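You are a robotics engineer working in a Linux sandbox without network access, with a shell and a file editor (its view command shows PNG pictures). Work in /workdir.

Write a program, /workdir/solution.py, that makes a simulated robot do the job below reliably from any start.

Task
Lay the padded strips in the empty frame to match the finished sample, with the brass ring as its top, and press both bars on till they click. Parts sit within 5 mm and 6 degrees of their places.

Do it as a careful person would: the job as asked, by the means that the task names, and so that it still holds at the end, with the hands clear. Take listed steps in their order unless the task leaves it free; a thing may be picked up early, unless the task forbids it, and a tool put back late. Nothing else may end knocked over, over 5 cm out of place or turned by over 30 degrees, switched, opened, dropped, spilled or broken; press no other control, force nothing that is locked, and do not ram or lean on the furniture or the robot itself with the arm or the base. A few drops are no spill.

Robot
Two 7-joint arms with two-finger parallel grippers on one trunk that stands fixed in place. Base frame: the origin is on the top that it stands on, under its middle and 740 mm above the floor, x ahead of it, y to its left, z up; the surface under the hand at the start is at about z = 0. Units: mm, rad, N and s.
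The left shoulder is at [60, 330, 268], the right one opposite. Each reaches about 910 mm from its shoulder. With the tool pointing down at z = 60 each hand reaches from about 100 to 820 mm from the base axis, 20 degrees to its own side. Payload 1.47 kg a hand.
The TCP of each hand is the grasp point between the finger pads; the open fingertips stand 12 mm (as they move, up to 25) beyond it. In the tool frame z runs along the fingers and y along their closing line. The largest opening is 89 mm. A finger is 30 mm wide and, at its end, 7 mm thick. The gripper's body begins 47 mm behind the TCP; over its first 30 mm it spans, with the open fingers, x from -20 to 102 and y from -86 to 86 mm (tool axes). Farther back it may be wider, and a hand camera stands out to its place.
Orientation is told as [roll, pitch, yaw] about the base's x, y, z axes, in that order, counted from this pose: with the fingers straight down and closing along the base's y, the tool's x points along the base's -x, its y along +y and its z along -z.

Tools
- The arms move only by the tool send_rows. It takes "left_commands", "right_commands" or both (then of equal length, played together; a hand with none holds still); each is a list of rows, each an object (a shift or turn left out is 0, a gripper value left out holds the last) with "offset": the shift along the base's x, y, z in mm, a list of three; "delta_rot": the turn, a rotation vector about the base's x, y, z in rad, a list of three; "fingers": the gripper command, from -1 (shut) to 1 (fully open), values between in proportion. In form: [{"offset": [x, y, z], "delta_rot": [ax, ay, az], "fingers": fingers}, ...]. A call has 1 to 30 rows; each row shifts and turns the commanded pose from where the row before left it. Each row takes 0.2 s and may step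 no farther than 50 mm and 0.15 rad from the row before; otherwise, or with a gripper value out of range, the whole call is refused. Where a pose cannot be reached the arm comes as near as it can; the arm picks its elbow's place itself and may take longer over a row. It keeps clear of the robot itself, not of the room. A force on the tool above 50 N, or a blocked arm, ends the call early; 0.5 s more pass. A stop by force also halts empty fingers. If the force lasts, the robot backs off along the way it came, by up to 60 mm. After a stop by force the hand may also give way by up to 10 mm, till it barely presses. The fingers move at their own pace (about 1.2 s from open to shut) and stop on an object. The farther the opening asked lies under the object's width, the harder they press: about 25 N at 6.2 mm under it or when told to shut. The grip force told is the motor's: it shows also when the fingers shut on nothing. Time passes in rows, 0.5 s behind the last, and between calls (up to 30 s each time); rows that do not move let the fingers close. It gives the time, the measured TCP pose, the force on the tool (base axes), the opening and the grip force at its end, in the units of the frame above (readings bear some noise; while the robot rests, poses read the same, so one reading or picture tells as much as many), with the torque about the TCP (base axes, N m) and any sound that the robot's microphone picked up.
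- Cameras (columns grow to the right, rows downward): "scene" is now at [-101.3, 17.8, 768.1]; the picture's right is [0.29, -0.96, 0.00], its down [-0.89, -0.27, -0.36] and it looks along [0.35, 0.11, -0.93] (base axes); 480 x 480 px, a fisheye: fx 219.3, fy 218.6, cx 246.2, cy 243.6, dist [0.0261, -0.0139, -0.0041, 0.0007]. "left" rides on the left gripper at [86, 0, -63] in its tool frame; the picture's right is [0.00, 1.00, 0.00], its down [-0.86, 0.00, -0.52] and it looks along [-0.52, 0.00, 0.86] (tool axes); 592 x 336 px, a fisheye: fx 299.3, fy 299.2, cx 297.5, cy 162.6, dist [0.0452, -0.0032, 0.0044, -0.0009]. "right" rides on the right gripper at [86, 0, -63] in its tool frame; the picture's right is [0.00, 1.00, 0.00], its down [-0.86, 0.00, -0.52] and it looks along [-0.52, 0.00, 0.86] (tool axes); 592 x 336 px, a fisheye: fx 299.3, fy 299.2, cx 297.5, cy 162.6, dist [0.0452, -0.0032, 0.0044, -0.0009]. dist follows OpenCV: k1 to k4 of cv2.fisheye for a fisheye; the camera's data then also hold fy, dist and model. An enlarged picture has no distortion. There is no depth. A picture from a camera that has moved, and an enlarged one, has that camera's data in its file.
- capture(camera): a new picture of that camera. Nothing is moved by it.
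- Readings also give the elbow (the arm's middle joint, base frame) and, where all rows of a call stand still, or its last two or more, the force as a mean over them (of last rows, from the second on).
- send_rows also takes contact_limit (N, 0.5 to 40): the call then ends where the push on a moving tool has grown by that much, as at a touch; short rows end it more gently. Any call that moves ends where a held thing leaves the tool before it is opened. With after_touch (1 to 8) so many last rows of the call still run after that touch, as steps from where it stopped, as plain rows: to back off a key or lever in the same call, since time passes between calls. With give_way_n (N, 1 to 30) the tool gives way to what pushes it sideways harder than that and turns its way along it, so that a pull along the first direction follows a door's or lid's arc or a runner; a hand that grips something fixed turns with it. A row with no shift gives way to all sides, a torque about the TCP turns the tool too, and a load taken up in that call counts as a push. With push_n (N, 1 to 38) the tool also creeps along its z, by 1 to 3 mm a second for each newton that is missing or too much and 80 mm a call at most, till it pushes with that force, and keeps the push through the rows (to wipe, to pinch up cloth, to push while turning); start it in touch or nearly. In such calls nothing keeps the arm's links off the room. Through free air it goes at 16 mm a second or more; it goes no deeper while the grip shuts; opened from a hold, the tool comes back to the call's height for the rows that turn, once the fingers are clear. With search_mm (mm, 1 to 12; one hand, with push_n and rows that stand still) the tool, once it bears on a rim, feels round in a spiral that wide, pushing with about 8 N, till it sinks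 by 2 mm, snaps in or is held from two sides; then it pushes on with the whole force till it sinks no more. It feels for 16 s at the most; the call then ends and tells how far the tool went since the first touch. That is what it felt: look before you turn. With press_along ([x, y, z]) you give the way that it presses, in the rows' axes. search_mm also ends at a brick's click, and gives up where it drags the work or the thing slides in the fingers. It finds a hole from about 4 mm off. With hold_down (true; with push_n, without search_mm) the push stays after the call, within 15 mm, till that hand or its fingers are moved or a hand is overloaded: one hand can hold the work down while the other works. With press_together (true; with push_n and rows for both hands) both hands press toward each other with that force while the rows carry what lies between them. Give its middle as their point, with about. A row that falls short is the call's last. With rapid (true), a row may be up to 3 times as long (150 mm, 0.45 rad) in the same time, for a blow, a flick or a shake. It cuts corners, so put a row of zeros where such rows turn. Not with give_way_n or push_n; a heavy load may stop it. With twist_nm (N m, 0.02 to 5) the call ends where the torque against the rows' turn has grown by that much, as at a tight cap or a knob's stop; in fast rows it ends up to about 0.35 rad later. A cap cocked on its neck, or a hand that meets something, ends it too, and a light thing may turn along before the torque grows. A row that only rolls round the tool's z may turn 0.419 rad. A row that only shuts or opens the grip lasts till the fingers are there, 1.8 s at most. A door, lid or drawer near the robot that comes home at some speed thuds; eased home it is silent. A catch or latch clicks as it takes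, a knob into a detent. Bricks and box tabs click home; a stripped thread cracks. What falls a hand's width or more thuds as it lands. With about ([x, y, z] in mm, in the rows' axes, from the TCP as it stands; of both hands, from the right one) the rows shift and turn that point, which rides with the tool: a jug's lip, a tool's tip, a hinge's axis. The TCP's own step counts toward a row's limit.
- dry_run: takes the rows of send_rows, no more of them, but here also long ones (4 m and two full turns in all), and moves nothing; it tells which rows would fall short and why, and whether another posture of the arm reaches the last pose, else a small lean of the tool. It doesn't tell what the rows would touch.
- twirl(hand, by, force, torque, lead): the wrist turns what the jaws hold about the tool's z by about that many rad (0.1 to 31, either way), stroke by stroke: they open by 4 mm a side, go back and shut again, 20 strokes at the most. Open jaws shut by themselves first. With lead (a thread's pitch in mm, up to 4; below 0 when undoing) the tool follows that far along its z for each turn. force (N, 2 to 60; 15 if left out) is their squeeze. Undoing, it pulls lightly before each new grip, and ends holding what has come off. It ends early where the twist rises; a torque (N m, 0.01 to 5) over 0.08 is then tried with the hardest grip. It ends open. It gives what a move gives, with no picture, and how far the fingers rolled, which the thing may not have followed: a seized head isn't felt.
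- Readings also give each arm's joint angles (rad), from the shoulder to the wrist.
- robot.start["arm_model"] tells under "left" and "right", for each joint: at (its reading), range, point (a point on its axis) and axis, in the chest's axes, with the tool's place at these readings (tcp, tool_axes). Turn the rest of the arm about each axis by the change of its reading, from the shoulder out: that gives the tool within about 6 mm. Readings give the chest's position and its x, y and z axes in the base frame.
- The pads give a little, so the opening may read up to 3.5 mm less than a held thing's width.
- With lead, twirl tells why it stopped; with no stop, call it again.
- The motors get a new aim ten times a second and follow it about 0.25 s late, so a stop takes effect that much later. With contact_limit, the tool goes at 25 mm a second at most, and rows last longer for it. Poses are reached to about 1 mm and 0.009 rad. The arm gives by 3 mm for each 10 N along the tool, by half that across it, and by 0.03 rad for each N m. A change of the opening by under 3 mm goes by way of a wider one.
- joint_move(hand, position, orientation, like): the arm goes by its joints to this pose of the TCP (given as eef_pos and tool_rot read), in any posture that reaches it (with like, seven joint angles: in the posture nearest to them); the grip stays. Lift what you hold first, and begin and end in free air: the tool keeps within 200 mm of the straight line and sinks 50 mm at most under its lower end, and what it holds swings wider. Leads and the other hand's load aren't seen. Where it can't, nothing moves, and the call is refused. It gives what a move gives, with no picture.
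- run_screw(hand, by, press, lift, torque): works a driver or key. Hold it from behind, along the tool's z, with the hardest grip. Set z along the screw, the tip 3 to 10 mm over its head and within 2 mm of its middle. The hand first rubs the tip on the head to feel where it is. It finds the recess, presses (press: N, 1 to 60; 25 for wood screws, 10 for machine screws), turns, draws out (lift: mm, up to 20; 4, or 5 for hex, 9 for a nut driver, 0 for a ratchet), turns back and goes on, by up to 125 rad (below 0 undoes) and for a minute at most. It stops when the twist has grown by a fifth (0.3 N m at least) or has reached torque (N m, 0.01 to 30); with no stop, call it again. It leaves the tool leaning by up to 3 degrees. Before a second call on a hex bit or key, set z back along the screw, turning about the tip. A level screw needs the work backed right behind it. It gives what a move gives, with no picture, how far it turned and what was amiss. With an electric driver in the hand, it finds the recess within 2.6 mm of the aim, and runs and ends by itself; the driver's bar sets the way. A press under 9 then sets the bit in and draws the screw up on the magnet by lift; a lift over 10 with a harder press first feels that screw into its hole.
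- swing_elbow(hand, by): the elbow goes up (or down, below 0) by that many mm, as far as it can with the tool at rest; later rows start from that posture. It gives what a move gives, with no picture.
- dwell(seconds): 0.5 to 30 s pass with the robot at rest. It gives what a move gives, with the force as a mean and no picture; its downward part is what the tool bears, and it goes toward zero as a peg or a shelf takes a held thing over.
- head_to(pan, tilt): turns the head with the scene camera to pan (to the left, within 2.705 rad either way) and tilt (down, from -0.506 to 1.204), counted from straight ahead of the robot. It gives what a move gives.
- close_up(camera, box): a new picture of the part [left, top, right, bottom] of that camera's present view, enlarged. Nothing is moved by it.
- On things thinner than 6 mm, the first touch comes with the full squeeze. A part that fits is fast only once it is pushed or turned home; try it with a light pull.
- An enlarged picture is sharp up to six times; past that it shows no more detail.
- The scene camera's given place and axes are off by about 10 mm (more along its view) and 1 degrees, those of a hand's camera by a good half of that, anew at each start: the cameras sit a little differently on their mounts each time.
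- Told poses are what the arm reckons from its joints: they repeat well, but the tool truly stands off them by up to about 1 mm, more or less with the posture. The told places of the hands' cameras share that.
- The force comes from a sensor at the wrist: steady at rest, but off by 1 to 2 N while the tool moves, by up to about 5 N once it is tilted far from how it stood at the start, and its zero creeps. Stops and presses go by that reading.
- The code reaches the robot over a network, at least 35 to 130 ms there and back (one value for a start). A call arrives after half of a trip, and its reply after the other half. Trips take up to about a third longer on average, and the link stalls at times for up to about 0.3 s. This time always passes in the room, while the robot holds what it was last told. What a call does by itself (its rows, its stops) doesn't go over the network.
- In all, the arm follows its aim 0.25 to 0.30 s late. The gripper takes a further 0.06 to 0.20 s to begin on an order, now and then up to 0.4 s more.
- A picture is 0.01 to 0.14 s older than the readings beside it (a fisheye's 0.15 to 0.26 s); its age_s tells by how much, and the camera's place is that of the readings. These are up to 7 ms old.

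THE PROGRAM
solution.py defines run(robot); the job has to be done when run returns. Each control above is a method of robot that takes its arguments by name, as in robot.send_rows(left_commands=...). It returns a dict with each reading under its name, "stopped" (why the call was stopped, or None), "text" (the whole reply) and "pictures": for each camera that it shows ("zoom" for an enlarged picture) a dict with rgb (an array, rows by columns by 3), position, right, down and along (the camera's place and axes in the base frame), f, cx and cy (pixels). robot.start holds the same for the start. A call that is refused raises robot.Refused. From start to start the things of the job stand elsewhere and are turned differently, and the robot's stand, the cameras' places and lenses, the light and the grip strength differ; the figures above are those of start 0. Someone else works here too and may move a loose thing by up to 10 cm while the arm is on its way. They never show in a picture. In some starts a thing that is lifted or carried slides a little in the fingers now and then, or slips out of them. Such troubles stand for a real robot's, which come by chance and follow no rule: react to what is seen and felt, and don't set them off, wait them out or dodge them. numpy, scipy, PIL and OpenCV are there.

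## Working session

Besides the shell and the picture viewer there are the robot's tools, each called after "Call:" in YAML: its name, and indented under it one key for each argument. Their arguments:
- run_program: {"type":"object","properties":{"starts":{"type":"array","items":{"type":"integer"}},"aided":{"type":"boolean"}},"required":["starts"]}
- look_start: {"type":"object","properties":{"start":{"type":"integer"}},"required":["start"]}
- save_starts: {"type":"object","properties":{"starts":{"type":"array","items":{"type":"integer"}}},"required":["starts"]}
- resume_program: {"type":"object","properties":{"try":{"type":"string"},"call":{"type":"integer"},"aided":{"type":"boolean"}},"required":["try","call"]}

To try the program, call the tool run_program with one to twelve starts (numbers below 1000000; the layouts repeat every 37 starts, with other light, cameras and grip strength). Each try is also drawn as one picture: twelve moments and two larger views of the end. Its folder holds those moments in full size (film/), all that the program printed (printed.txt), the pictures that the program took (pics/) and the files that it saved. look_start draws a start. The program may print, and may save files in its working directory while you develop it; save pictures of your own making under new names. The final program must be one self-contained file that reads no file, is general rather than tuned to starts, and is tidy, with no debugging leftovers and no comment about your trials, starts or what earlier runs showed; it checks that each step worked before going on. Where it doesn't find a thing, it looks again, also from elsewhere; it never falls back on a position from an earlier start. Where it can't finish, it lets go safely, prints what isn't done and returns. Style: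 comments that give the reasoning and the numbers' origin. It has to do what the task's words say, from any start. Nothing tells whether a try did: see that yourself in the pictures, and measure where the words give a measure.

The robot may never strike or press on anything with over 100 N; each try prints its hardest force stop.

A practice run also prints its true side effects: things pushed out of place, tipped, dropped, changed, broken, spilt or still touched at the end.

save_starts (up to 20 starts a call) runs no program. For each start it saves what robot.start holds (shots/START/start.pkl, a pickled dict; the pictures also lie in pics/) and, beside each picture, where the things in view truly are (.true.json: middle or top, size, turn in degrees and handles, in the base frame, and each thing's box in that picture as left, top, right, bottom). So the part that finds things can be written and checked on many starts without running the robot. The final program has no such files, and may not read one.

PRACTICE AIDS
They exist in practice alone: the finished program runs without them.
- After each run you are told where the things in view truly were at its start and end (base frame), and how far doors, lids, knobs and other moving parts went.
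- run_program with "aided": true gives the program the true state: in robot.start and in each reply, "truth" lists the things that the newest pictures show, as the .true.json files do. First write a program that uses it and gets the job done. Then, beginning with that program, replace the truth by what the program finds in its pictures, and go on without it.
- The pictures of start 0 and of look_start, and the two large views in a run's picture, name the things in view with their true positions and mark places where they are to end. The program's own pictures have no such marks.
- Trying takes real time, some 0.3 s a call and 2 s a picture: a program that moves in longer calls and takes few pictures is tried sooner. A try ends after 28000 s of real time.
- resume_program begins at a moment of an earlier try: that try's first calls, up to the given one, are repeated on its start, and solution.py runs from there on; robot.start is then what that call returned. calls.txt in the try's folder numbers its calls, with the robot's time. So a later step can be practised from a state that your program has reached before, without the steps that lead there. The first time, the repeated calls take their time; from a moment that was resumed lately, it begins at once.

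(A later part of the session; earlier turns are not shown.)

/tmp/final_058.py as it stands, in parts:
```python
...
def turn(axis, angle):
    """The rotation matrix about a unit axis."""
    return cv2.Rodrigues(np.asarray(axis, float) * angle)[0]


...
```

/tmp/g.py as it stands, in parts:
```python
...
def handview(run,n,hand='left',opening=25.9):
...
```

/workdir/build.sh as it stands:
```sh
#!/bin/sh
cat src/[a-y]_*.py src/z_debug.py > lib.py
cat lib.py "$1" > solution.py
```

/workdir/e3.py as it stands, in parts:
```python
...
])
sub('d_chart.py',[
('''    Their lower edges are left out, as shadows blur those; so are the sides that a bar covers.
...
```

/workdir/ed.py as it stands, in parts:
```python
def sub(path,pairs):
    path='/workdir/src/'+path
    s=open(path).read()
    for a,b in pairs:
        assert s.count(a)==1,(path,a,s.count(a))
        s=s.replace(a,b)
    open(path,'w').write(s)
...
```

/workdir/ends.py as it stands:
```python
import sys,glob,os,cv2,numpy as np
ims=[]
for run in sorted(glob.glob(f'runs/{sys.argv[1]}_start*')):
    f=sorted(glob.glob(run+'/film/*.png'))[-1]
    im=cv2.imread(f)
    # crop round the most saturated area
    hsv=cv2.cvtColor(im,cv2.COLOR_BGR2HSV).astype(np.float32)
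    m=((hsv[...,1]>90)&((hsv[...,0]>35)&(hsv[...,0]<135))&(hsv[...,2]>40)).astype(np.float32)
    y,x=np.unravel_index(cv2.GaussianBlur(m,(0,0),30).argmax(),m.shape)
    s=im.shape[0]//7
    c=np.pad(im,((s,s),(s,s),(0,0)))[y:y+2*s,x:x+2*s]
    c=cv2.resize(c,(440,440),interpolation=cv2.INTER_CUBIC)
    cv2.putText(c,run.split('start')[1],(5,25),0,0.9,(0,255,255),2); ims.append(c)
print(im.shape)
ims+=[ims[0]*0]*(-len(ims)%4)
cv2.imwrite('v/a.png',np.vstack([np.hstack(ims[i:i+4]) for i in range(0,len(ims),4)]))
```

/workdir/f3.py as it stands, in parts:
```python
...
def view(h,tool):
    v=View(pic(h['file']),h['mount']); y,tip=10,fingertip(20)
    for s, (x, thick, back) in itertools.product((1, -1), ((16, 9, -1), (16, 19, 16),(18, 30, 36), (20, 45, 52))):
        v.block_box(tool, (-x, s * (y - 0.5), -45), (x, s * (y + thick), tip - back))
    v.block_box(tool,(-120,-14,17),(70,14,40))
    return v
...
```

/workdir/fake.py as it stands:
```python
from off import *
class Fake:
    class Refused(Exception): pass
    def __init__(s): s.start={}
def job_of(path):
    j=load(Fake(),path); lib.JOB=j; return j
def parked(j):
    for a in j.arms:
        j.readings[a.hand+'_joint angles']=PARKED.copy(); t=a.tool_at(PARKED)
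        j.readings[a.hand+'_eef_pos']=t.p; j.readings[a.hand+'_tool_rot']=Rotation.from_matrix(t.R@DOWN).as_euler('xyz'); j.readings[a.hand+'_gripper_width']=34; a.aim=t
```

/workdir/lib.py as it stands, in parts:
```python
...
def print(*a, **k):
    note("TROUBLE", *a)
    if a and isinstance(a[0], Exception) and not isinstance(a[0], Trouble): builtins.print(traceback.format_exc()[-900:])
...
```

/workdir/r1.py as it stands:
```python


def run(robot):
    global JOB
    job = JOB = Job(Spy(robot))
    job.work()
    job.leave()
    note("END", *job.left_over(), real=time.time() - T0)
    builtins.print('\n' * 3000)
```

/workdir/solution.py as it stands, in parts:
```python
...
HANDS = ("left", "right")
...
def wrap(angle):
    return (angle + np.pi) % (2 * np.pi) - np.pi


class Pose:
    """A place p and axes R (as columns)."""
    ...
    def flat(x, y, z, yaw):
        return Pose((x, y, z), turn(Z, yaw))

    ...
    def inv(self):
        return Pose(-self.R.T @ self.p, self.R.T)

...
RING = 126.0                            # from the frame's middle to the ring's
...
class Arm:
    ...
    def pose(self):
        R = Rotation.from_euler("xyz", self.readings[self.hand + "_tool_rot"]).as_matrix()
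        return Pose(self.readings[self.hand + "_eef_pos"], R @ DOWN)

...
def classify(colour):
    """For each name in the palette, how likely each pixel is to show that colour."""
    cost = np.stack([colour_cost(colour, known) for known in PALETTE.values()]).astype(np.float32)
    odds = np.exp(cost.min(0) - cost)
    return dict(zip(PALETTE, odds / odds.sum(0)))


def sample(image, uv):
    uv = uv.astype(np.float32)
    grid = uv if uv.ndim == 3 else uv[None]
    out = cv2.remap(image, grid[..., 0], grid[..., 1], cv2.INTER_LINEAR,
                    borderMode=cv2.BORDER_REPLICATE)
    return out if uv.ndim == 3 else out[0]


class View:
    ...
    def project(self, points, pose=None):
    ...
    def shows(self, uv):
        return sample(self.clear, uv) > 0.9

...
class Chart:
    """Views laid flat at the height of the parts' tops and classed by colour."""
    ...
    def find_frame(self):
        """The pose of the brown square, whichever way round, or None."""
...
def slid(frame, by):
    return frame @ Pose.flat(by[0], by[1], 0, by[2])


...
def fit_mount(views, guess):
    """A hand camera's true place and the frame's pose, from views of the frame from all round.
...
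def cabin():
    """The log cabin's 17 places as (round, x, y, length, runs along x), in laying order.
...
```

```bash
cd /workdir; grep -n "RING\|ring" /tmp/final_058.py | head -60; grep -n "def spot_frame" -A40 /tmp/final_058.py; grep -n "def find_frame" -A60 /tmp/final_058.py
```

```text
161:RING = 126.0                            # from the frame's middle to the ring's
162:PEG_ALONG, PEG_ACROSS = 82.0, 104.5     # the four pegs, on the ring's rail and the one opposite
339:        self.clicks = 0               # how many the microphone has picked up during its moves
381:        bearing = np.arctan2(out[:, 1], out[:, 0])
384:        q[:, 0], q[:, 6] = np.sign(self.axes[0, 2]) * np.array([bearing,
385:                                                                wrap(np.pi - yaw + bearing)])
1189:        return cv2.getStructuringElement(cv2.MORPH_ELLIPSE, (2 * int(radius / self.CELL) + 1,) * 2)
1234:        """The brown square with the brass ring outside one side; its y points to the ring."""
1249:        brass = [self.like["yellow"][self.within(t @ Pose(Y * RING), np.array([16, 16]))].sum()
1286:            by_peg_or_ring = out[1] and (abs(abs(t) - PEG_ALONG) < 7 or abs(t) < 19)
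1287:            if by_peg_or_ring or out[1] in covered:
1556:            bearing = np.arctan2(*(self.frame.p - arm.shoulder)[1::-1])
1557:            views, outward = [], turn(Z, bearing) @ X
1561:                poses = [Pose.flat(*(self.frame.p - back * outward)[:2], z, bearing + psi + more)
1614:        frame, ring_seen = found
1615:        # Once the work has begun, a yellow piece in the hand could pass for the ring.
1616:        if self.ready or not ring_seen:
1661:            allowed &= ~chart.within(self.frame @ Pose(Y * RING), np.array([17, 17]))
2171:        taken |= chart.within(self.frame, np.array([OUTER, RING + 15]), 10)
1606:    def spot_frame(self, source):
1607-        """Finds the frame roughly in a chart or a view, wherever it lies there."""
1608-        if isinstance(source, View):
1609-            self.block_sample(source)
1610-            source = Chart([source], self.frame.p[:2] - 260, self.frame.p[:2] + 260)
1611-        found = source.find_frame()
1612-        if found is None:
1613-            return False
1614-        frame, ring_seen = found
1615-        # Once the work has begun, a yellow piece in the hand could pass for the ring.
1616-        if self.ready or not ring_seen:
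1617-            if self.frame is None:
1618-                return False
1619-            quarters = np.round(wrap(self.frame.yaw - frame.yaw) / (np.pi / 2))
1620-            frame = slid(frame, (0, 0, quarters * np.pi / 2))
1621-        self.frame = frame
1622-        return True
1623-
1624-    def check_frame(self, arm, view):
1625-        """Measures the frame anew: sliding strips in shifts it, and someone may have moved it."""
1626-        covered = [np.sign(p.slot.p[1]) for p in self.parts if p.is_bar and p.done]
1627-        found = fit_frame(view, self.frame, covered)
1628-        if found is None:
1629-            poses = [arm.pose.shifted((0, 0, up)) for up in (120, 70)]
1630-            for pose, gap in zip(poses, arm.feasible(poses, arm.opening)[1]):
1631-                if gap > 5:
1632-                    arm.move(pose)
1633-                    self.spot_frame(arm.look())
1634-                    break
1635-            return False
1636-        self.frame = found
1637-        return True
1638-
1639-    def look_at_frame(self):
1640-        """Measures the frame with an empty hand."""
1641-        for _ in range(2):
1642-            poses = [self.overlooks(self.frame @ Pose(R=turn(Z, a) @ DOWN))[0]
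1643-                     for a in np.arange(4) * np.pi / 2]
1644-            ways = [(np.abs(q - arm.q).max() + 2 * arm.parked, arm, pose) for arm in self.arms
1645-                    for pose, q, gap in zip(poses, *arm.feasible(poses, arm.opening)) if gap > 5]
1646-            if ways:
1233:    def find_frame(self):
1234-        """The brown square with the brass ring outside one side; its y points to the ring."""
1235-        brown = self.like["brown"] - 0.3 * self.seen.astype(np.float32)
1236-        grid = np.arange(-130, 130.1, self.CELL)
1237-        grid = np.stack([*np.meshgrid(grid, grid, indexing="ij"), np.zeros((len(grid),) * 2)], -1)
1238-        best = (0.35, None)
1239-        for yaw in np.arange(0, np.pi / 2, 0.045):
1240-            out = np.abs(np.abs(grid @ turn(Z, yaw)).max(-1) - (INNER + OUTER) / 2)
1241-            kernel = (out < 7) / (out < 7).sum() - 0.5 * ((out > 12) & (out < 20)) / (out < 8).sum()
1242-            match = cv2.filter2D(brown, -1, kernel, borderType=cv2.BORDER_CONSTANT)
1243-            if match.max() > best[0]:
1244-                x, y, _ = self.points.reshape(-1, 3)[match.argmax()]
1245-                best = (match.max(), Pose.flat(x, y, 0, yaw))
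1246-        if best[1] is None:
1247-            return None
1248-        turns = [best[1] @ Pose.flat(0, 0, 0, k * np.pi / 2) for k in range(4)]
1249-        brass = [self.like["yellow"][self.within(t @ Pose(Y * RING), np.array([16, 16]))].sum()
1250-                 for t in turns]
1251-        return turns[np.argmax(brass)], max(brass) > 2 * sorted(brass)[-2] + 8
1252-
1253-    def find_table(self):
1254-        """The space over the table's top, as a box (pose, low, high)."""
1255-        top = cv2.morphologyEx(cv2.medianBlur(self.like["table"], 5), cv2.MORPH_OPEN, self.disc(18))
1256-        # Nearer the robot a wooden floor shows beside the table, so only its far half counts.
1257-        xy = self.points[(top > 0) & (self.points[..., 0] > 480)][:, :2]
1258-
1259-        def edge(across, along):
1260-            """The outermost point in each band of 20 mm."""
1261-            bands = (along // 20).astype(int)
1262-            return np.array([(along[bands == b].mean(), across[bands == b].max())
1263-                             for b in np.unique(bands)]).T
1264-
1265-        along, far = edge(*xy.T)
1266-        table = Pose.flat(0, 0, 0, -np.arctan(theilslopes(far, along)[0]))
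1267-        x, y = (xy @ table.R[:2, :2]).T
1268-        # An arm may hide the edge in more than half of the bands.
1269-        far, left, right = (np.percentile(edge(*way)[1], 80) for way in ((x, y), (y, x), (-y, x)))
1270-        return table, (-5, -right, -1e3), (far, left, 1e3)
1271-
1272-
1273-def frame_edges(view, frame, reach, covered=()):
1274-    """Matches the rails' upper edges that stand out against what lies beyond them.
1275-
1276-    Their lower edges are left out, as their walls are dark; so are the sides that a bar covers.
1277-    """
1278-    # Brown is redder than the line on which wood, felt and trays lie, and darker than wood.
1279-    redness = view.colour[..., 0] + 0.65 * view.colour[..., 1]
1280-    odds = np.clip((redness - 0.06) / 0.018 - 3 * (view.colour[..., 2] + 0.25), -30, 30)
1281-    like = ((redness < 0.33) / (1 + np.exp(-odds))).astype(np.float32)
1282-    eye, rows = frame.inv()(view.pose.p), []
1283-    for out in (X, -X, Y, -Y):
1284-        along = np.cross(Z, out)
1285-        for t in np.arange(-88, 89, 4):
1286-            by_peg_or_ring = out[1] and (abs(abs(t) - PEG_ALONG) < 7 or abs(t) < 19)
1287-            if by_peg_or_ring or out[1] in covered:
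1288-                continue
1289-            # From up to 14 mm outside a rail, its outer wall shows under 2 pixels wide.
1290-            if eye @ out < OUTER + 14:
1291-                z = RAIL if eye @ out < OUTER else RAIL / 2
1292-                rows.append((OUTER * out + t * along + z * Z, along, -out))
1293-            if eye @ out > INNER:
```

```bash
cd /workdir; cat > /tmp/h2.py <<'E'
import sys; sys.path.insert(0,'/workdir'); sys.path.insert(0,'/tmp')
from g import *
import glob,os
lib.note=lambda *a,**k: None
keep={}
def fake(views,frame):
    keep['f']=frame; return frame
lib.turned_to_ring=fake
rows=[]
for run in sys.argv[1:]:
    fs=sorted((int(os.path.basename(f).split('_')[0]),os.path.basename(f)[:-4].split('_')[1]) for f in glob.glob(f'runs/{run}/pics/0[1-6]*.png'))
    for hand in HANDS[:1]:
        ns=[n for n,h in fs if h==hand][:5]
        vs=[handview(run,'%03d'%n,hand,34)[0] for n in ns]
        c=vs[0].pose.p+vs[0].pose.R[:,2]*vs[0].pose.p[2]/-vs[0].pose.R[2,2]
        f=Chart([vs[0]],c[:2]-260,c[:2]+260).find_frame()
        r=lib.fit_mount(vs,f)
        f=r[1]; q=np.round(wrap(-np.pi/2-f.yaw)/(np.pi/2)); f=slid(f,(0,0,q*np.pi/2))
        g=np.arange(-30,30,0.25); P=np.stack([*np.meshgrid(g,126-g),np.full((240,240),4.)],-1)
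        row=[];row2=[]
        for v,n in zip(vs,ns):
            im=cv2.imread(f'runs/{run}/pics/%03d_{hand}.png'%n)
            uv=v.project(f(P)).astype(np.float32)
            a=cv2.remap(im,uv[...,0],uv[...,1],cv2.INTER_CUBIC)
            y=classify(sample(v.colour,uv))['yellow']*v.shows(uv)
            b=cv2.cvtColor((y*255).astype(np.uint8),cv2.COLOR_GRAY2BGR)
            for t in (a,b):
                for rr in (3,11,20): cv2.circle(t,(120,120),rr*4,(255,0,0),1)
            row.append(a);row2.append(b)
        rows+= [np.hstack(row),np.hstack(row2)]
cv2.imwrite('v/a.png',np.vstack(rows))
E
./build.sh r1.py; OMP_NUM_THREADS=1 python3 /tmp/h2.py 058_start292 058_start295; cp /tmp/final_058.py solution.py
```

```text
(no output)
```

View /workdir/v/a.png

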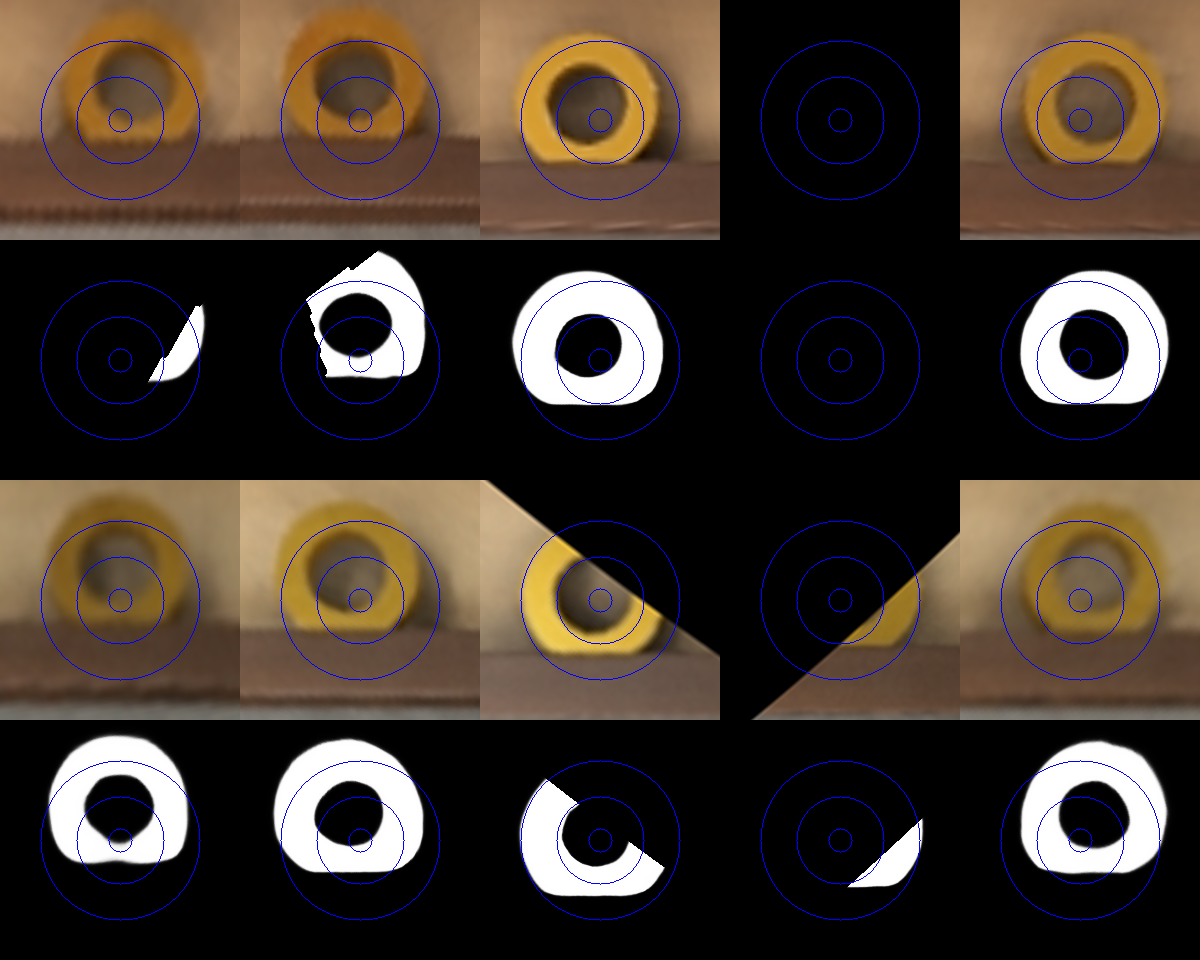

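```bash
cd /workdir; cat > /tmp/h3.py <<'E'
import sys; sys.path.insert(0,'/workdir'); sys.path.insert(0,'/tmp')
from g import *
import glob,os,itertools
from multiprocessing import Pool
lib.note=lambda *a,**k: None
lib.turned_to_ring=lambda v,f:f
circle = np.array([turn(Z, a) @ X for a in np.arange(24) * np.pi / 12])
opts=list(itertools.product((128,130,132),(6,9,12)))
def one(a):
    run,hand=a
    fs=sorted((int(os.path.basename(f).split('_')[0]),os.path.basename(f)[:-4].split('_')[1]) for f in glob.glob(f'runs/{run}/pics/0[1-6]*.png'))
    ns=[n for n,h in fs if h==hand][:5]
    try:
        vs=[handview(run,'%03d'%n,hand,34)[0] for n in ns]
        c=vs[0].pose.p+vs[0].pose.R[:,2]*vs[0].pose.p[2]/-vs[0].pose.R[2,2]
        f=Chart([vs[0]],c[:2]-260,c[:2]+260).find_frame()
        f=lib.fit_mount(vs,f)[1]
    except Exception as e: return a,None,None
    S=np.zeros((len(opts),4))
    for i,(y,z) in enumerate(opts):
        for k in range(4):
            pose=slid(f,(0,0,k*np.pi/2)); sh=[]
            for r in (4,14,25):
                uvs=[v.project(pose((0,y,z)+r*circle)) for v in vs]
                b=np.concatenate([classify(sample(v.colour,uv))['yellow'][v.shows(uv)] for v,uv in zip(vs,uvs)])
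                sh.append(b.sum()/max(len(b),12))
            S[i,k]=sh[1]-sh[0]-sh[2]
    return a,S,f.yaw
runs=sorted(os.path.basename(r) for r in glob.glob('runs/05[78]_*'))
with Pool(os.cpu_count()) as p: R=p.map(one,[(r,h) for r in runs for h in HANDS])
A=np.array([S.max(1) for a,S,y in R if S is not None]); print(opts); print(A.mean(0).round(2)); print(A.min(0).round(2))
i=A.mean(0).argmax()
for a,S,y in R:
    print(a, None if S is None else (S[i].round(2), round(np.degrees(wrap(y+S[i].argmax()*np.pi/2)))))
E
nproc; OMP_NUM_THREADS=1 timeout 100 python3 /tmp/h3.py; diff <(cat src/[a-y]_*.py | grep -v '^\s*\(note\|dump\|peek\|save\)(') /tmp/final_058.py
```

```text
2
[(128, 6), (128, 9), (128, 12), (130, 6), (130, 9), (130, 12), (132, 6), (132, 9), (132, 12)]
[0.72 0.9  0.99 0.89 0.97 0.98 0.93 0.91 0.45]
[0.48 0.79 0.96 0.72 0.94 0.84 0.84 0.8  0.32]
('057_start276', 'left') (array([-0.01, -0.  , -0.  ,  0.98]), -90)
('057_start276', 'right') (array([-0.  , -0.  , -0.  ,  0.99]), -90)
('057_start277', 'left') (array([-0., -0., -0.,  1.]), -88)
('057_start277', 'right') (array([-0., -0., -0.,  1.]), -87)
('057_start278', 'left') (array([-0.  , -0.  , -0.  ,  0.96]), -88)
('057_start278', 'right') None
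('057_start279', 'left') (array([ 1., -0., -0., -0.]), 2)
('057_start279', 'right') (array([ 1., -0., -0., -0.]), 2)
('057_start280', 'left') (array([-0.  , -0.  ,  0.99, -0.  ]), -93)
('057_start280', 'right') (array([-0.  , -0.  ,  0.98, -0.  ]), -93)
('057_start281', 'left') (array([-0., -0., -0.,  1.]), -87)
('057_start281', 'right') (array([-0.  , -0.  , -0.  ,  0.99]), -87)
('057_start282', 'left') (array([-0., -0.,  1.,  0.]), -94)
('057_start282', 'right') (array([-0.  , -0.  , -0.  ,  0.99]), -93)
('057_start283', 'left') (array([-0.  , -0.  , -0.  ,  0.99]), -88)
('057_start283', 'right') (array([-0.  , -0.01, -0.  ,  0.99]), -88)
('057_start284', 'left') (array([-0.  , -0.  , -0.  ,  0.99]), -90)
('057_start284', 'right') (array([-0., -0., -0.,  1.]), -90)
('057_start285', 'left') (array([-0.  , -0.01, -0.  ,  0.99]), -91)
('057_start285', 'right') (array([-0.  , -0.02, -0.  ,  0.99]), -90)
('057_start286', 'left') (array([-0.  , -0.  ,  0.99, -0.  ]), -94)
('057_start286', 'right') (array([-0.  , -0.  ,  0.99, -0.  ]), -94)
('057_start287', 'left') (array([-0.  , -0.  , -0.  ,  0.99]), -90)
('057_start287', 'right') (array([-0.  , -0.  , -0.  ,  0.99]), -90)
('058_start279', 'left') (array([ 1., -0., -0., -0.]), 2)
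('058_start279', 'right') (array([ 1., -0., -0., -0.]), 2)
('058_start288', 'left') (array([-0.  , -0.  , -0.  ,  0.99]), -90)
('058_start288', 'right') (array([-0.  , -0.  , -0.  ,  0.99]), -90)
('058_start289', 'left') (array([-0.  , -0.  , -0.  ,  0.97]), -87)
('058_start289', 'right') (array([-0.  , -0.  , -0.  ,  0.97]), -87)
('058_start290', 'left') (array([-0.  , -0.  , -0.  ,  0.98]), -90)
('058_start290', 'right') (array([-0.  , -0.  , -0.  ,  0.96]), -90)
('058_start291', 'left') (array([ 0.  , -0.  , -0.  ,  0.99]), -89)
('058_start291', 'right') (array([-0., -0., -0.,  1.]), -89)
('058_start292', 'left') (array([-0.  , -0.09, -0.  ,  0.97]), -87)
('058_start292', 'right') (array([-0.  , -0.07, -0.  ,  0.99]), -87)
('058_start293', 'left') (array([-0.  , -0.  , -0.  ,  0.98]), -90)
('058_start293', 'right') (array([-0., -0., -0.,  1.]), -90)
('058_start294', 'left') (array([-0.  , -0.  , -0.  ,  0.98]), -90)
('058_start294', 'right') (array([-0.  , -0.  , -0.  ,  0.98]), -90)
('058_start295', 'left') (array([-0.  , -0.  , -0.  ,  0.99]), -89)
('058_start295', 'right') (array([-0., -0., -0.,  1.]), -90)
('058_start296', 'left') (array([-0.  , -0.  , -0.  ,  0.97]), -92)
('058_start296', 'right') (array([-0., -0., -0.,  1.]), -91)
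('058_start297', 'left') (array([ 0.  , -0.  , -0.  ,  0.98]), -90)
('058_start297', 'right') (array([-0.  , -0.  , -0.  ,  0.98]), -90)
('058_start298', 'left') (array([ 0.  , -0.  , -0.  ,  0.99]), -90)
('058_start298', 'right') (array([-0., -0., -0.,  1.]), -90)
1234c1234
<         """The pose of the brown square, whichever way round, or None."""
---
>         """The brown square with the brass ring outside one side; its y points to the ring."""
1246c1246,1251
<         return best[1]
---
>         if best[1] is None:
>             return None
>         turns = [best[1] @ Pose.flat(0, 0, 0, k * np.pi / 2) for k in range(4)]
>         brass = [self.like["yellow"][self.within(t @ Pose(Y * RING), np.array([16, 16]))].sum()
>                  for t in turns]
>         return turns[np.argmax(brass)], max(brass) > 2 * sorted(brass)[-2] + 8
1316,1334d1320
< def turned_to_ring(views, frame):
<     """The frame's pose with its y toward the brass ring, or None if the views don't show that.
< 
<     A yellow strip beside a rail has the ring's colour, but not its hole.
<     """
<     circle = np.array([turn(Z, a) @ X for a in np.arange(24) * np.pi / 12])
<     turns, scores = [slid(frame, (0, 0, k * np.pi / 2)) for k in range(4)], []
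<     for pose in turns:
<         shares = []
<         # In its hole, on its wall and outside it; its top is 4 mm over the table.
<         for radius in (3, 11, 20):
<             uvs = [view.project(pose((0, RING, 4) + radius * circle)) for view in views]
<             brass = np.concatenate([classify(sample(view.colour, uv))["yellow"][view.shows(uv)]
<                                     for view, uv in zip(views, uvs)])
<             shares.append(brass.sum() / max(len(brass), 12))
<         scores.append(shares[1] - shares[0] - shares[2])
<     return turns[np.argmax(scores)] if max(scores) > max(sorted(scores)[-2], 0) + 0.15 else None
< 
< 
1353,1354c1339
<     frame = agree and turned_to_ring(views, frame)
<     return (x[:6], frame) if frame else None
---
>     return (x[:6], frame) if agree else None
1612,1613c1597,1598
<             if before and after and np.linalg.norm(before.p - after.p) < 6:
<                 off = self.frame.p - after.p
---
>             if before and after and np.linalg.norm(before[0].p - after[0].p) < 6:
>                 off = self.frame.p - after[0].p
1626,1627c1611,1612
<         frame = source.find_frame()
<         if frame is None:
---
>         found = source.find_frame()
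>         if found is None:
1629,1630c1614,1618
<         # Which side has the ring is left to the close views that the cameras are fitted with.
<         if self.frame:
---
>         frame, ring_seen = found
>         # Once the work has begun, a yellow piece in the hand could pass for the ring.
>         if self.ready or not ring_seen:
>             if self.frame is None:
>                 return False
```

```bash
cd /workdir; cat > /tmp/e.py <<'E'
from ed import *
sub('d_chart.py',[("""        # In its hole, on its wall and outside it; its top is 4 mm over the table.
        for radius in (3, 11, 20):
            uvs = [view.project(pose((0, RING, 4) + radius * circle)) for view in views]""",
"""        # In its hole, on its wall (radii of 10 to 18 mm, 12 mm high) and outside it.
        for radius in (4, 14, 25):
            uvs = [view.project(pose((0, RING, 12) + radius * circle)) for view in views]"""),
("""    return turns[np.argmax(scores)] if max(scores) > max(sorted(scores)[-2], 0) + 0.15 else None""",
"""    # A ring scores nearly 1; a strip or the bare table about 0.
    return turns[np.argmax(scores)] if max(scores) > max(sorted(scores)[-2], 0) + 0.4 else None""")])
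import glob,os
f=[os.path.basename(x) for x in glob.glob('src/*.py') if 'RING = 126.0' in open(x).read()][0]
sub(f,[("RING = 126.0","RING = 128.0")])
E
PYTHONPATH=. python3 /tmp/e.py; ./final.sh && python3 tst.py solution.py; awk 'length>100' solution.py; grep -n "fit_mount(\|spot_frame(\|find_frame(" solution.py; sed -n 1555,1640p solution.py
```

```text
undefined set()
unused ['_', '__call__', '__init__', '__matmul__', '__str__', 'run']
unused attrs []
1233:    def find_frame(self):
1336:def fit_mount(views, guess):
1584:                        self.spot_frame(views[0])
1585:            found = len(views) >= 3 and fit_mount(views, self.frame)
1590:            self.spot_frame(self.chart)
1609:            before = self.chart.find_frame()
1611:            after = self.chart.find_frame()
1622:    def spot_frame(self, source):
1627:        frame = source.find_frame()
1646:                    self.spot_frame(arm.look())
1665:        self.spot_frame(self.chart)
1707:        if self.spot_frame(self.chart) and np.linalg.norm(self.frame.p - measured.p) < 20:
2550:        if not self.spot_frame(self.chart):
            view.block_balls(body[:, :3], body[:, 3] + 8)
            self.block_sample(view)
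        self.chart = Chart(views, (-40, -1020), (820, 1020))
        self.table = self.chart.find_table()
        table, (_, right, _), (far, left, _) = self.table
        foot = Pose.flat(*self.sample.p[:2], 0, np.arctan2(*self.sample.R[1::-1, 0]))
        # The easel is the leaning sample with all behind it, and the ledge that it stands on.
        self.easel = [(self.sample, (-118, -125, -200), (118, 145, 8)),
                      (foot, (-105, -75, 0), (105, 150, 35))]
        # Walls border the table behind and at the right, a cabinet its far part at the left.
        self.furniture[:] = [(table, (far, -3e3, -1e3), (3e3, 3e3, 3e3)),
                             (table, (-3e3, -3e3, -1e3), (3e3, right, 3e3)),
                             (table, (250, left, -1e3), (3e3, 3e3, 3e3)), *self.easel]

    def calibrate(self, arm):
        """Finds the hand camera's true place, and with it the frame's; then feels for the felt."""
        for _ in range(3):
            bearing = np.arctan2(*(self.frame.p - arm.shoulder)[1::-1])
            views, outward = [], turn(Z, bearing) @ X
            for psi, z in ((0.5, 215), (1.7, 150), (2.9, 215), (4.1, 150), (5.5, 215)):
                # The camera's axis leans 0.55 rad back toward the tool.
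                aimed = Pose(X * (CAMERA[0] - 0.42 * (z + 50)), DOWN)
                poses = [Pose.flat(*(self.frame.p - back * outward)[:2], z, bearing + psi + more)
                         @ aimed for back in (0, 50, 100) for more in (0, 0.25, -0.25)]
                good = np.flatnonzero(arm.feasible(poses, arm.opening)[1] > 10)
                if len(good):
                    arm.travel(poses[good[0]])
                    views.append(arm.look())
                    if len(views) == 1:
                        self.spot_frame(views[0])
            found = len(views) >= 3 and fit_mount(views, self.frame)
            if found:
                arm.mount, self.frame = found
                break
            self.survey()
            self.spot_frame(self.chart)
        else:
            raise Trouble(f"the {arm.hand} hand's views of the frame don't agree")
        R = turn(Z, -0.3) @ straight_down(arm.pose)
        poses = [Pose(self.frame.p + (FLOOR + fingertip(0)) * Z + off * outward, R)
                 for off in (0, -60, 60)]
        good = np.flatnonzero(arm.feasible(poses, 0)[1] > 5)
        if len(good):
            touch = poses[good[0]]
            arm.travel(lifted(touch, 70))
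            arm.move(lifted(touch, 10), opening=0)
            arm.grip(0)
            if not arm.feel(lifted(touch, -4), 2.5, step=1.5):
                arm.tip_error = np.clip(arm.pose.p[2] - touch.p[2], -2.5, 2.5)
            arm.move(lifted(touch, 90), opening=34)

    def calibrate_scene(self):
        """The frame, measured by a hand, shows how far off the scene camera's told place is."""
        for _ in range(3):
            before = self.chart.find_frame()
            self.survey()
            after = self.chart.find_frame()
            # The hand's look lies between the two; if they agree, nobody has moved the frame.
            if before and after and np.linalg.norm(before.p - after.p) < 6:
                off = self.frame.p - after.p
                # 10 mm and a degree at the camera make about 20 mm on the table.
                if np.linalg.norm(off) < 80:
                    self.scene_mount[:3] += off @ self.chart.views[0].told.R
                    self.sample = self.sample.shifted(off)
                    return
            self.look_at_frame()

    def spot_frame(self, source):
        """Finds the frame roughly in a chart or a view, wherever it lies there."""
        if isinstance(source, View):
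            self.block_sample(source)
            source = Chart([source], self.frame.p[:2] - 260, self.frame.p[:2] + 260)
        frame = source.find_frame()
        if frame is None:
            return False
        # Which side has the ring is left to the close views that the cameras are fitted with.
        if self.frame:
            quarters = np.round(wrap(self.frame.yaw - frame.yaw) / (np.pi / 2))
            frame = slid(frame, (0, 0, quarters * np.pi / 2))
        self.frame = frame
        return True

    def check_frame(self, arm, view):
        """Measures the frame anew: sliding strips in shifts it, and someone may have moved it."""
        covered = [np.sign(p.slot.p[1]) for p in self.parts if p.is_bar and p.done]
        found = fit_frame(view, self.frame, covered)
```

```bash
cd /workdir; sed -n 2540,2580p solution.py; cat > /tmp/h4.py <<'E'
import sys; sys.path.insert(0,'/workdir'); sys.path.insert(0,'/tmp')
from g import *
import glob,os
lib.note=lambda *a,**k: None
for run,hand in (('057_start278','right'),('056_start266','left')):
    fs=sorted((int(os.path.basename(f).split('_')[0]),os.path.basename(f)[:-4].split('_')[1]) for f in glob.glob(f'runs/{run}/pics/0[1-9]*.png'))
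    al=[n for n,h in fs if h==hand]; print(run,al[:12])
    ns=al[:5]
    vs=[handview(run,'%03d'%n,hand,34)[0] for n in ns]
    c=vs[0].pose.p+vs[0].pose.R[:,2]*vs[0].pose.p[2]/-vs[0].pose.R[2,2]
    f=Chart([vs[0]],c[:2]-260,c[:2]+260).find_frame()
    print([v.pose.p.round() for v in vs])
    for k in range(2):
        r=f and lib.fit_mount(vs,slid(f,(0,0,k*np.pi/2))); print(k,f and f.p.round(),r and round(np.degrees(r[1].yaw)))
E
cat src/[a-y]_*.py src/z_debug.py > lib.py; OMP_NUM_THREADS=1 python3 /tmp/h4.py
```

```text
    # ------------------------------------------------------------------------ the whole

    def prepare(self):
        """Reads the sample, finds the frame and the parts, and fits the cameras to them."""
        if not self.furniture:
            # Nothing is known of the room yet, but straight up from the start the way is free.
            for arm in self.arms:
                arm.joint_move(PARKED)
        self.read_the_sample()
        self.survey()
        if not self.spot_frame(self.chart):
            raise Trouble("the frame can't be found")
        for arm in sorted(self.arms, key=lambda a: -np.linalg.norm(a.shoulder - self.frame.p)):
            self.calibrate(arm)
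        self.calibrate_scene()
        self.resurvey()
        self.ready = True

    def step(self):
        """The next thing to do, from what is known now."""
        grasp = self.holding
        if not self.ready:
            self.prepare()
        elif grasp is None and not self.placers(self.left_over()[0]):
            self.shift_frame()
        elif grasp is None:
            self.take(self.left_over()[0])
        elif not grasp.direct or grasp.tries > 1:
            # After two failures in one hold, the hold itself is in doubt.
            grasp.slid |= grasp.tries > 1
            self.set_down(grasp, grasp.part)
        else:
            grasp.tries += 1
            (self.fit_bar if grasp.part.is_bar else self.lay_strip)(grasp, grasp.part)

    def left_over(self):
        return [part for part in self.parts if not part.done]

    def recover(self):
        """After trouble: a lost part is written off, and the hands go up out of the clutter."""
        grasp = self.holding
057_start278 [43, 46, 50, 53, 57, 77, 82, 90, 95]
[array([ 292., -272.,  277.]), array([ 402., -249.,  213.]), array([ 463., -155.,  278.]), array([366., -96., 213.]), array([ 248., -146.,  277.])]
0 None None
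1 None None
056_start266 [15, 18, 22, 25, 29, 78, 83, 92, 95]
[array([ 240., -199.,  278.]), array([ 258., -317.,  213.]), array([ 350., -382.,  278.]), array([ 412., -288.,  213.]), array([ 369., -168.,  278.])]
0 None None
1 None None
```

Call:
run_program:
  starts: [292]

```text
start 292: the program ran to its end; ended at 1003 s after 715 calls; force stops 0; side effects: none; picture: runs/059_start292/film.png
truly, at the start (base frame, mm): patchwork frame middle [373.0, -165.0, 11.0], turned -87.0 degrees; long padded strip middle [143.0, 120.0, 14.0], turned -9.0 degrees; short padded strip middle [210.0, -149.0, 9.0], turned -75.0 degrees; short padded strip middle [292.0, 240.0, 17.0], turned -112.0 degrees; short padded strip middle [282.0, 62.0, 17.0], turned -92.0 degrees; long padded strip middle [351.0, 220.0, 17.0], turned -90.0 degrees; short padded strip middle [127.0, -39.0, 9.0], turned 82.0 degrees; short padded strip middle [177.0, 209.0, 14.0], turned 20.0 degrees; long padded strip middle [387.0, 3.0, 17.0], turned 177.0 degrees; short padded strip middle [656.0, 54.0, 9.0], turned -134.0 degrees; padded square middle [472.0, 72.0, 17.0], turned 125.0 degrees; short padded strip middle [150.0, -471.0, 9.0], turned 117.0 degrees; long padded strip middle [170.0, -635.0, 9.0], turned 50.0 degrees; long padded strip middle [264.0, -419.0, 17.0], turned -83.0 degrees; short padded strip middle [158.0, -306.0, 9.0], turned 55.0 degrees; long padded strip middle [335.0, -456.0, 17.0], turned -101.0 degrees
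truly, at the end (base frame, mm): patchwork frame middle [371.0, -166.0, 11.0], turned -86.0 degrees; long padded strip middle [442.0, -161.0, 15.0], turned -86.0 degrees; short padded strip middle [357.0, -193.0, 15.0], turned 4.0 degrees; short padded strip middle [360.0, -234.0, 15.0], turned -176.0 degrees; short padded strip middle [342.0, -122.0, 15.0], turned -177.0 degrees; long padded strip middle [271.0, -183.0, 15.0], turned -86.0 degrees; short padded strip middle [343.0, -142.0, 15.0], turned 4.0 degrees; short padded strip middle [341.0, -102.0, 15.0], turned 4.0 degrees; long padded strip middle [310.0, -181.0, 15.0], turned 94.0 degrees; short padded strip middle [361.0, -253.0, 15.0], turned -176.0 degrees; padded square middle [355.0, -168.0, 15.0], turned 94.0 degrees; short padded strip middle [340.0, -82.0, 15.0], turned 3.0 degrees; long padded strip middle [330.0, -179.0, 15.0], turned 94.0 degrees; long padded strip middle [421.0, -164.0, 15.0], turned 93.0 degrees; short padded strip middle [358.0, -213.0, 15.0], turned 4.0 degrees; long padded strip middle [290.0, -182.0, 15.0], turned -86.0 degrees
the left arm fell short: no reason told
All strips are laid and both bars are on.
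```

```bash
cd /workdir; cp solution.py /tmp/final_059.py; ls runs | tail -2; python3 ends.py 059
```

```text
058_start298
059_start292
(400, 640, 3)
```

View /workdir/v/a.png

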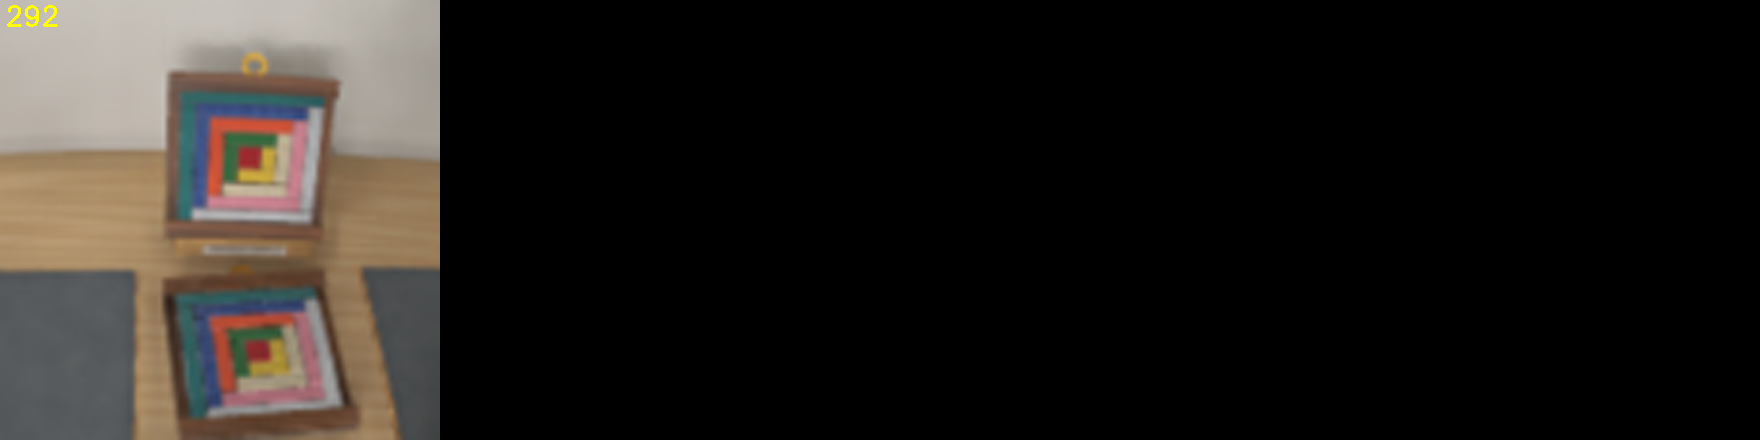

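```bash
cd /workdir; cmp solution.py runs/059_start292/solution.py && echo same; grep -c "^\s*\(note\|dump\|peek\|save\)(\|open(" solution.py; cat runs/059_start292/printed.txt; grep -ci click runs/059_start292/calls.txt; OMP_NUM_THREADS=1 timeout 20 python3 - <<'E'
import numpy as np, solution as s
P=[(442,-161,-86),(357,-193,4),(360,-234,-176),(342,-122,-177),(271,-183,-86),(343,-142,4),(341,-102,4),(310,-181,94),(361,-253,-176),(355,-168,94),(340,-82,3),(330,-179,94),(421,-164,93),(358,-213,4),(290,-182,-86)]
F=s.Pose.flat(371,-166,0,np.radians(-86)); L=np.array([F.inv()(np.array([x,y,0.]))[:2] for x,y,_ in P])
C=np.array([(x,y,0) for _,x,y,_,_ in s.cabin()])
print(sorted(round(np.linalg.norm(L[:,None]-(C@l.T)[None,:,:2],axis=-1).min(1).max(),1) for l in s.LAYS), max(abs((a+86+45)%90-45) for *_,a in P))
E
```

```text
same
0
the left arm fell short: no reason told
All strips are laid and both bars are on.
0
[np.float64(16.3), np.float64(18.0), np.float64(25.9), np.float64(25.9), np.float64(26.2), np.float64(26.3), np.float64(35.9), np.float64(35.9)] 1
```

```bash
cd /workdir; cut -c1-220 /tmp/meas.py | tail -15; grep -n "^INNER\|^OUTER\|INNER, OUTER" solution.py | head -2; OMP_NUM_THREADS=1 timeout 20 python3 - <<'E'
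import numpy as np, solution as s
P=[(442,-161),(357,-193),(360,-234),(342,-122),(271,-183),(343,-142),(341,-102),(310,-181),(361,-253),(355,-168),(340,-82),(330,-179),(421,-164),(358,-213),(290,-182)]
off=(s.RING+18-s.OUTER)/2
F=s.Pose.flat(371,-166,0,np.radians(-86))@s.Pose(-off*s.Y); L=np.array([F.inv()(np.array([x,y,0.]))[:2] for x,y in P])
C=np.array([(x,y,0) for _,x,y,_,_ in s.cabin()])
print(off, sorted(float(round(np.linalg.norm(L[:,None]-(C@l.T)[None,:,:2],axis=-1).min(1).max(),1)) for l in s.LAYS))
E
```

```text
268:"289 -153 -94;359 -157 -93;271 -179 176;269 -219 -4;266 -106 176;187 -157 86;265 -126 -4;267 -86 176;226 -160 -93;268 -238 176;273 -153 86;269 -66 -4;246 -162 86;339 -157 -94;270 -199 176;206 -158 -94",
269:"382 -167 -88;453 -164 -88;367 -195 2;369 -234 -178;354 -123 -178;281 -181 -88;354 -143 2;353 -103 2;320 -180 -88;369 -254 -178;366 -169 -178;353 -82 2;339 -179 -88;432 -165 92;367 -215 2;300 -181 92",
270:"366 130 -90;436 131 90;349 63 0;339 175 0;264 119 -90;339 155 -180;340 195 -180;303 119 90;350 44 0;350 128 90;340 216 -180;324 119 90;416 130 90;350 83 0;284 119 -90;396 129 -89",
271:"363 227 -91;434 226 -91;347 200 -1;347 160 179;338 273 -1;261 218 -91;338 253 179;339 293 -1;301 217 -91;347 141 179;347 226 90;338 313 -1;321 217 -91;414 226 -91;346 180 179;282 217 -91",
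272:"353 -278 -89;423 -276 -89;337 -305 1;337 -344 -179;326 -233 -180;251 -289 -89;326 -253 -180;326 -213 1;291 -289 -90;337 -364 1;336 -279 91;326 -192 1;311 -290 -89;402 -277 90;337 -325 -179;271 -289 -89",
273:"365 229 -90;436 228 90;348 162 180;339 273 0;263 219 -90;340 254 -1;339 294 179;303 218 -91;349 142 180;349 227 90;340 315 0;323 218 89;415 228 -90;348 182 180;283 218 -91;395 228 -90",
274:"366 180 -90;436 180 -90;350 113 -180;340 225 -180;264 169 90;340 206 0;340 245 -180;303 169 -90;350 93 -180;350 179 0;340 266 180;324 168 -90;416 179 -90;350 133 -179;284 169 -90;396 179 -90",
275:"407 128 -89;476 130 91;391 100 -179;392 61 -179;380 173 -179;305 115 -89;380 153 -179;379 193 -179;345 116 -89;392 41 -179;391 126 92;379 213 -179;365 116 91;456 129 91;392 81 -179;325 116 -89"}
for s,t in T.items():
    a=np.array([[float(v) for v in r.split()] for r in t.split(';')]); f,p=a[0],a[1:]
    th=np.radians(f[2]); R=np.array([[np.cos(th),-np.sin(th)],[np.sin(th),np.cos(th)]])
    # the told middle of the frame includes its ring: the field's middle lies 16 mm from it
    q=(p[:,:2]-f[:2])@R+(0,16)
    best=min((max(np.linalg.norm(q[:,None]-np.array([(L@(x,y,0))[:2] for n,x,y,l,ax in cabin()]),axis=2).min(1)),k) for k,L in enumerate(LAYS))
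    print(s,'worst place error %.1f mm'%best[0],'lay',best[1],'worst turn',np.abs((p[:,2]-f[2]+45)%90-45).max())
160:INNER, OUTER = 96.5, 112.2              # half the frame's width inside and outside its rails
16.9 [2.1, 9.4, 11.2, 11.5, 11.5, 19.4, 20.7, 20.7]
```

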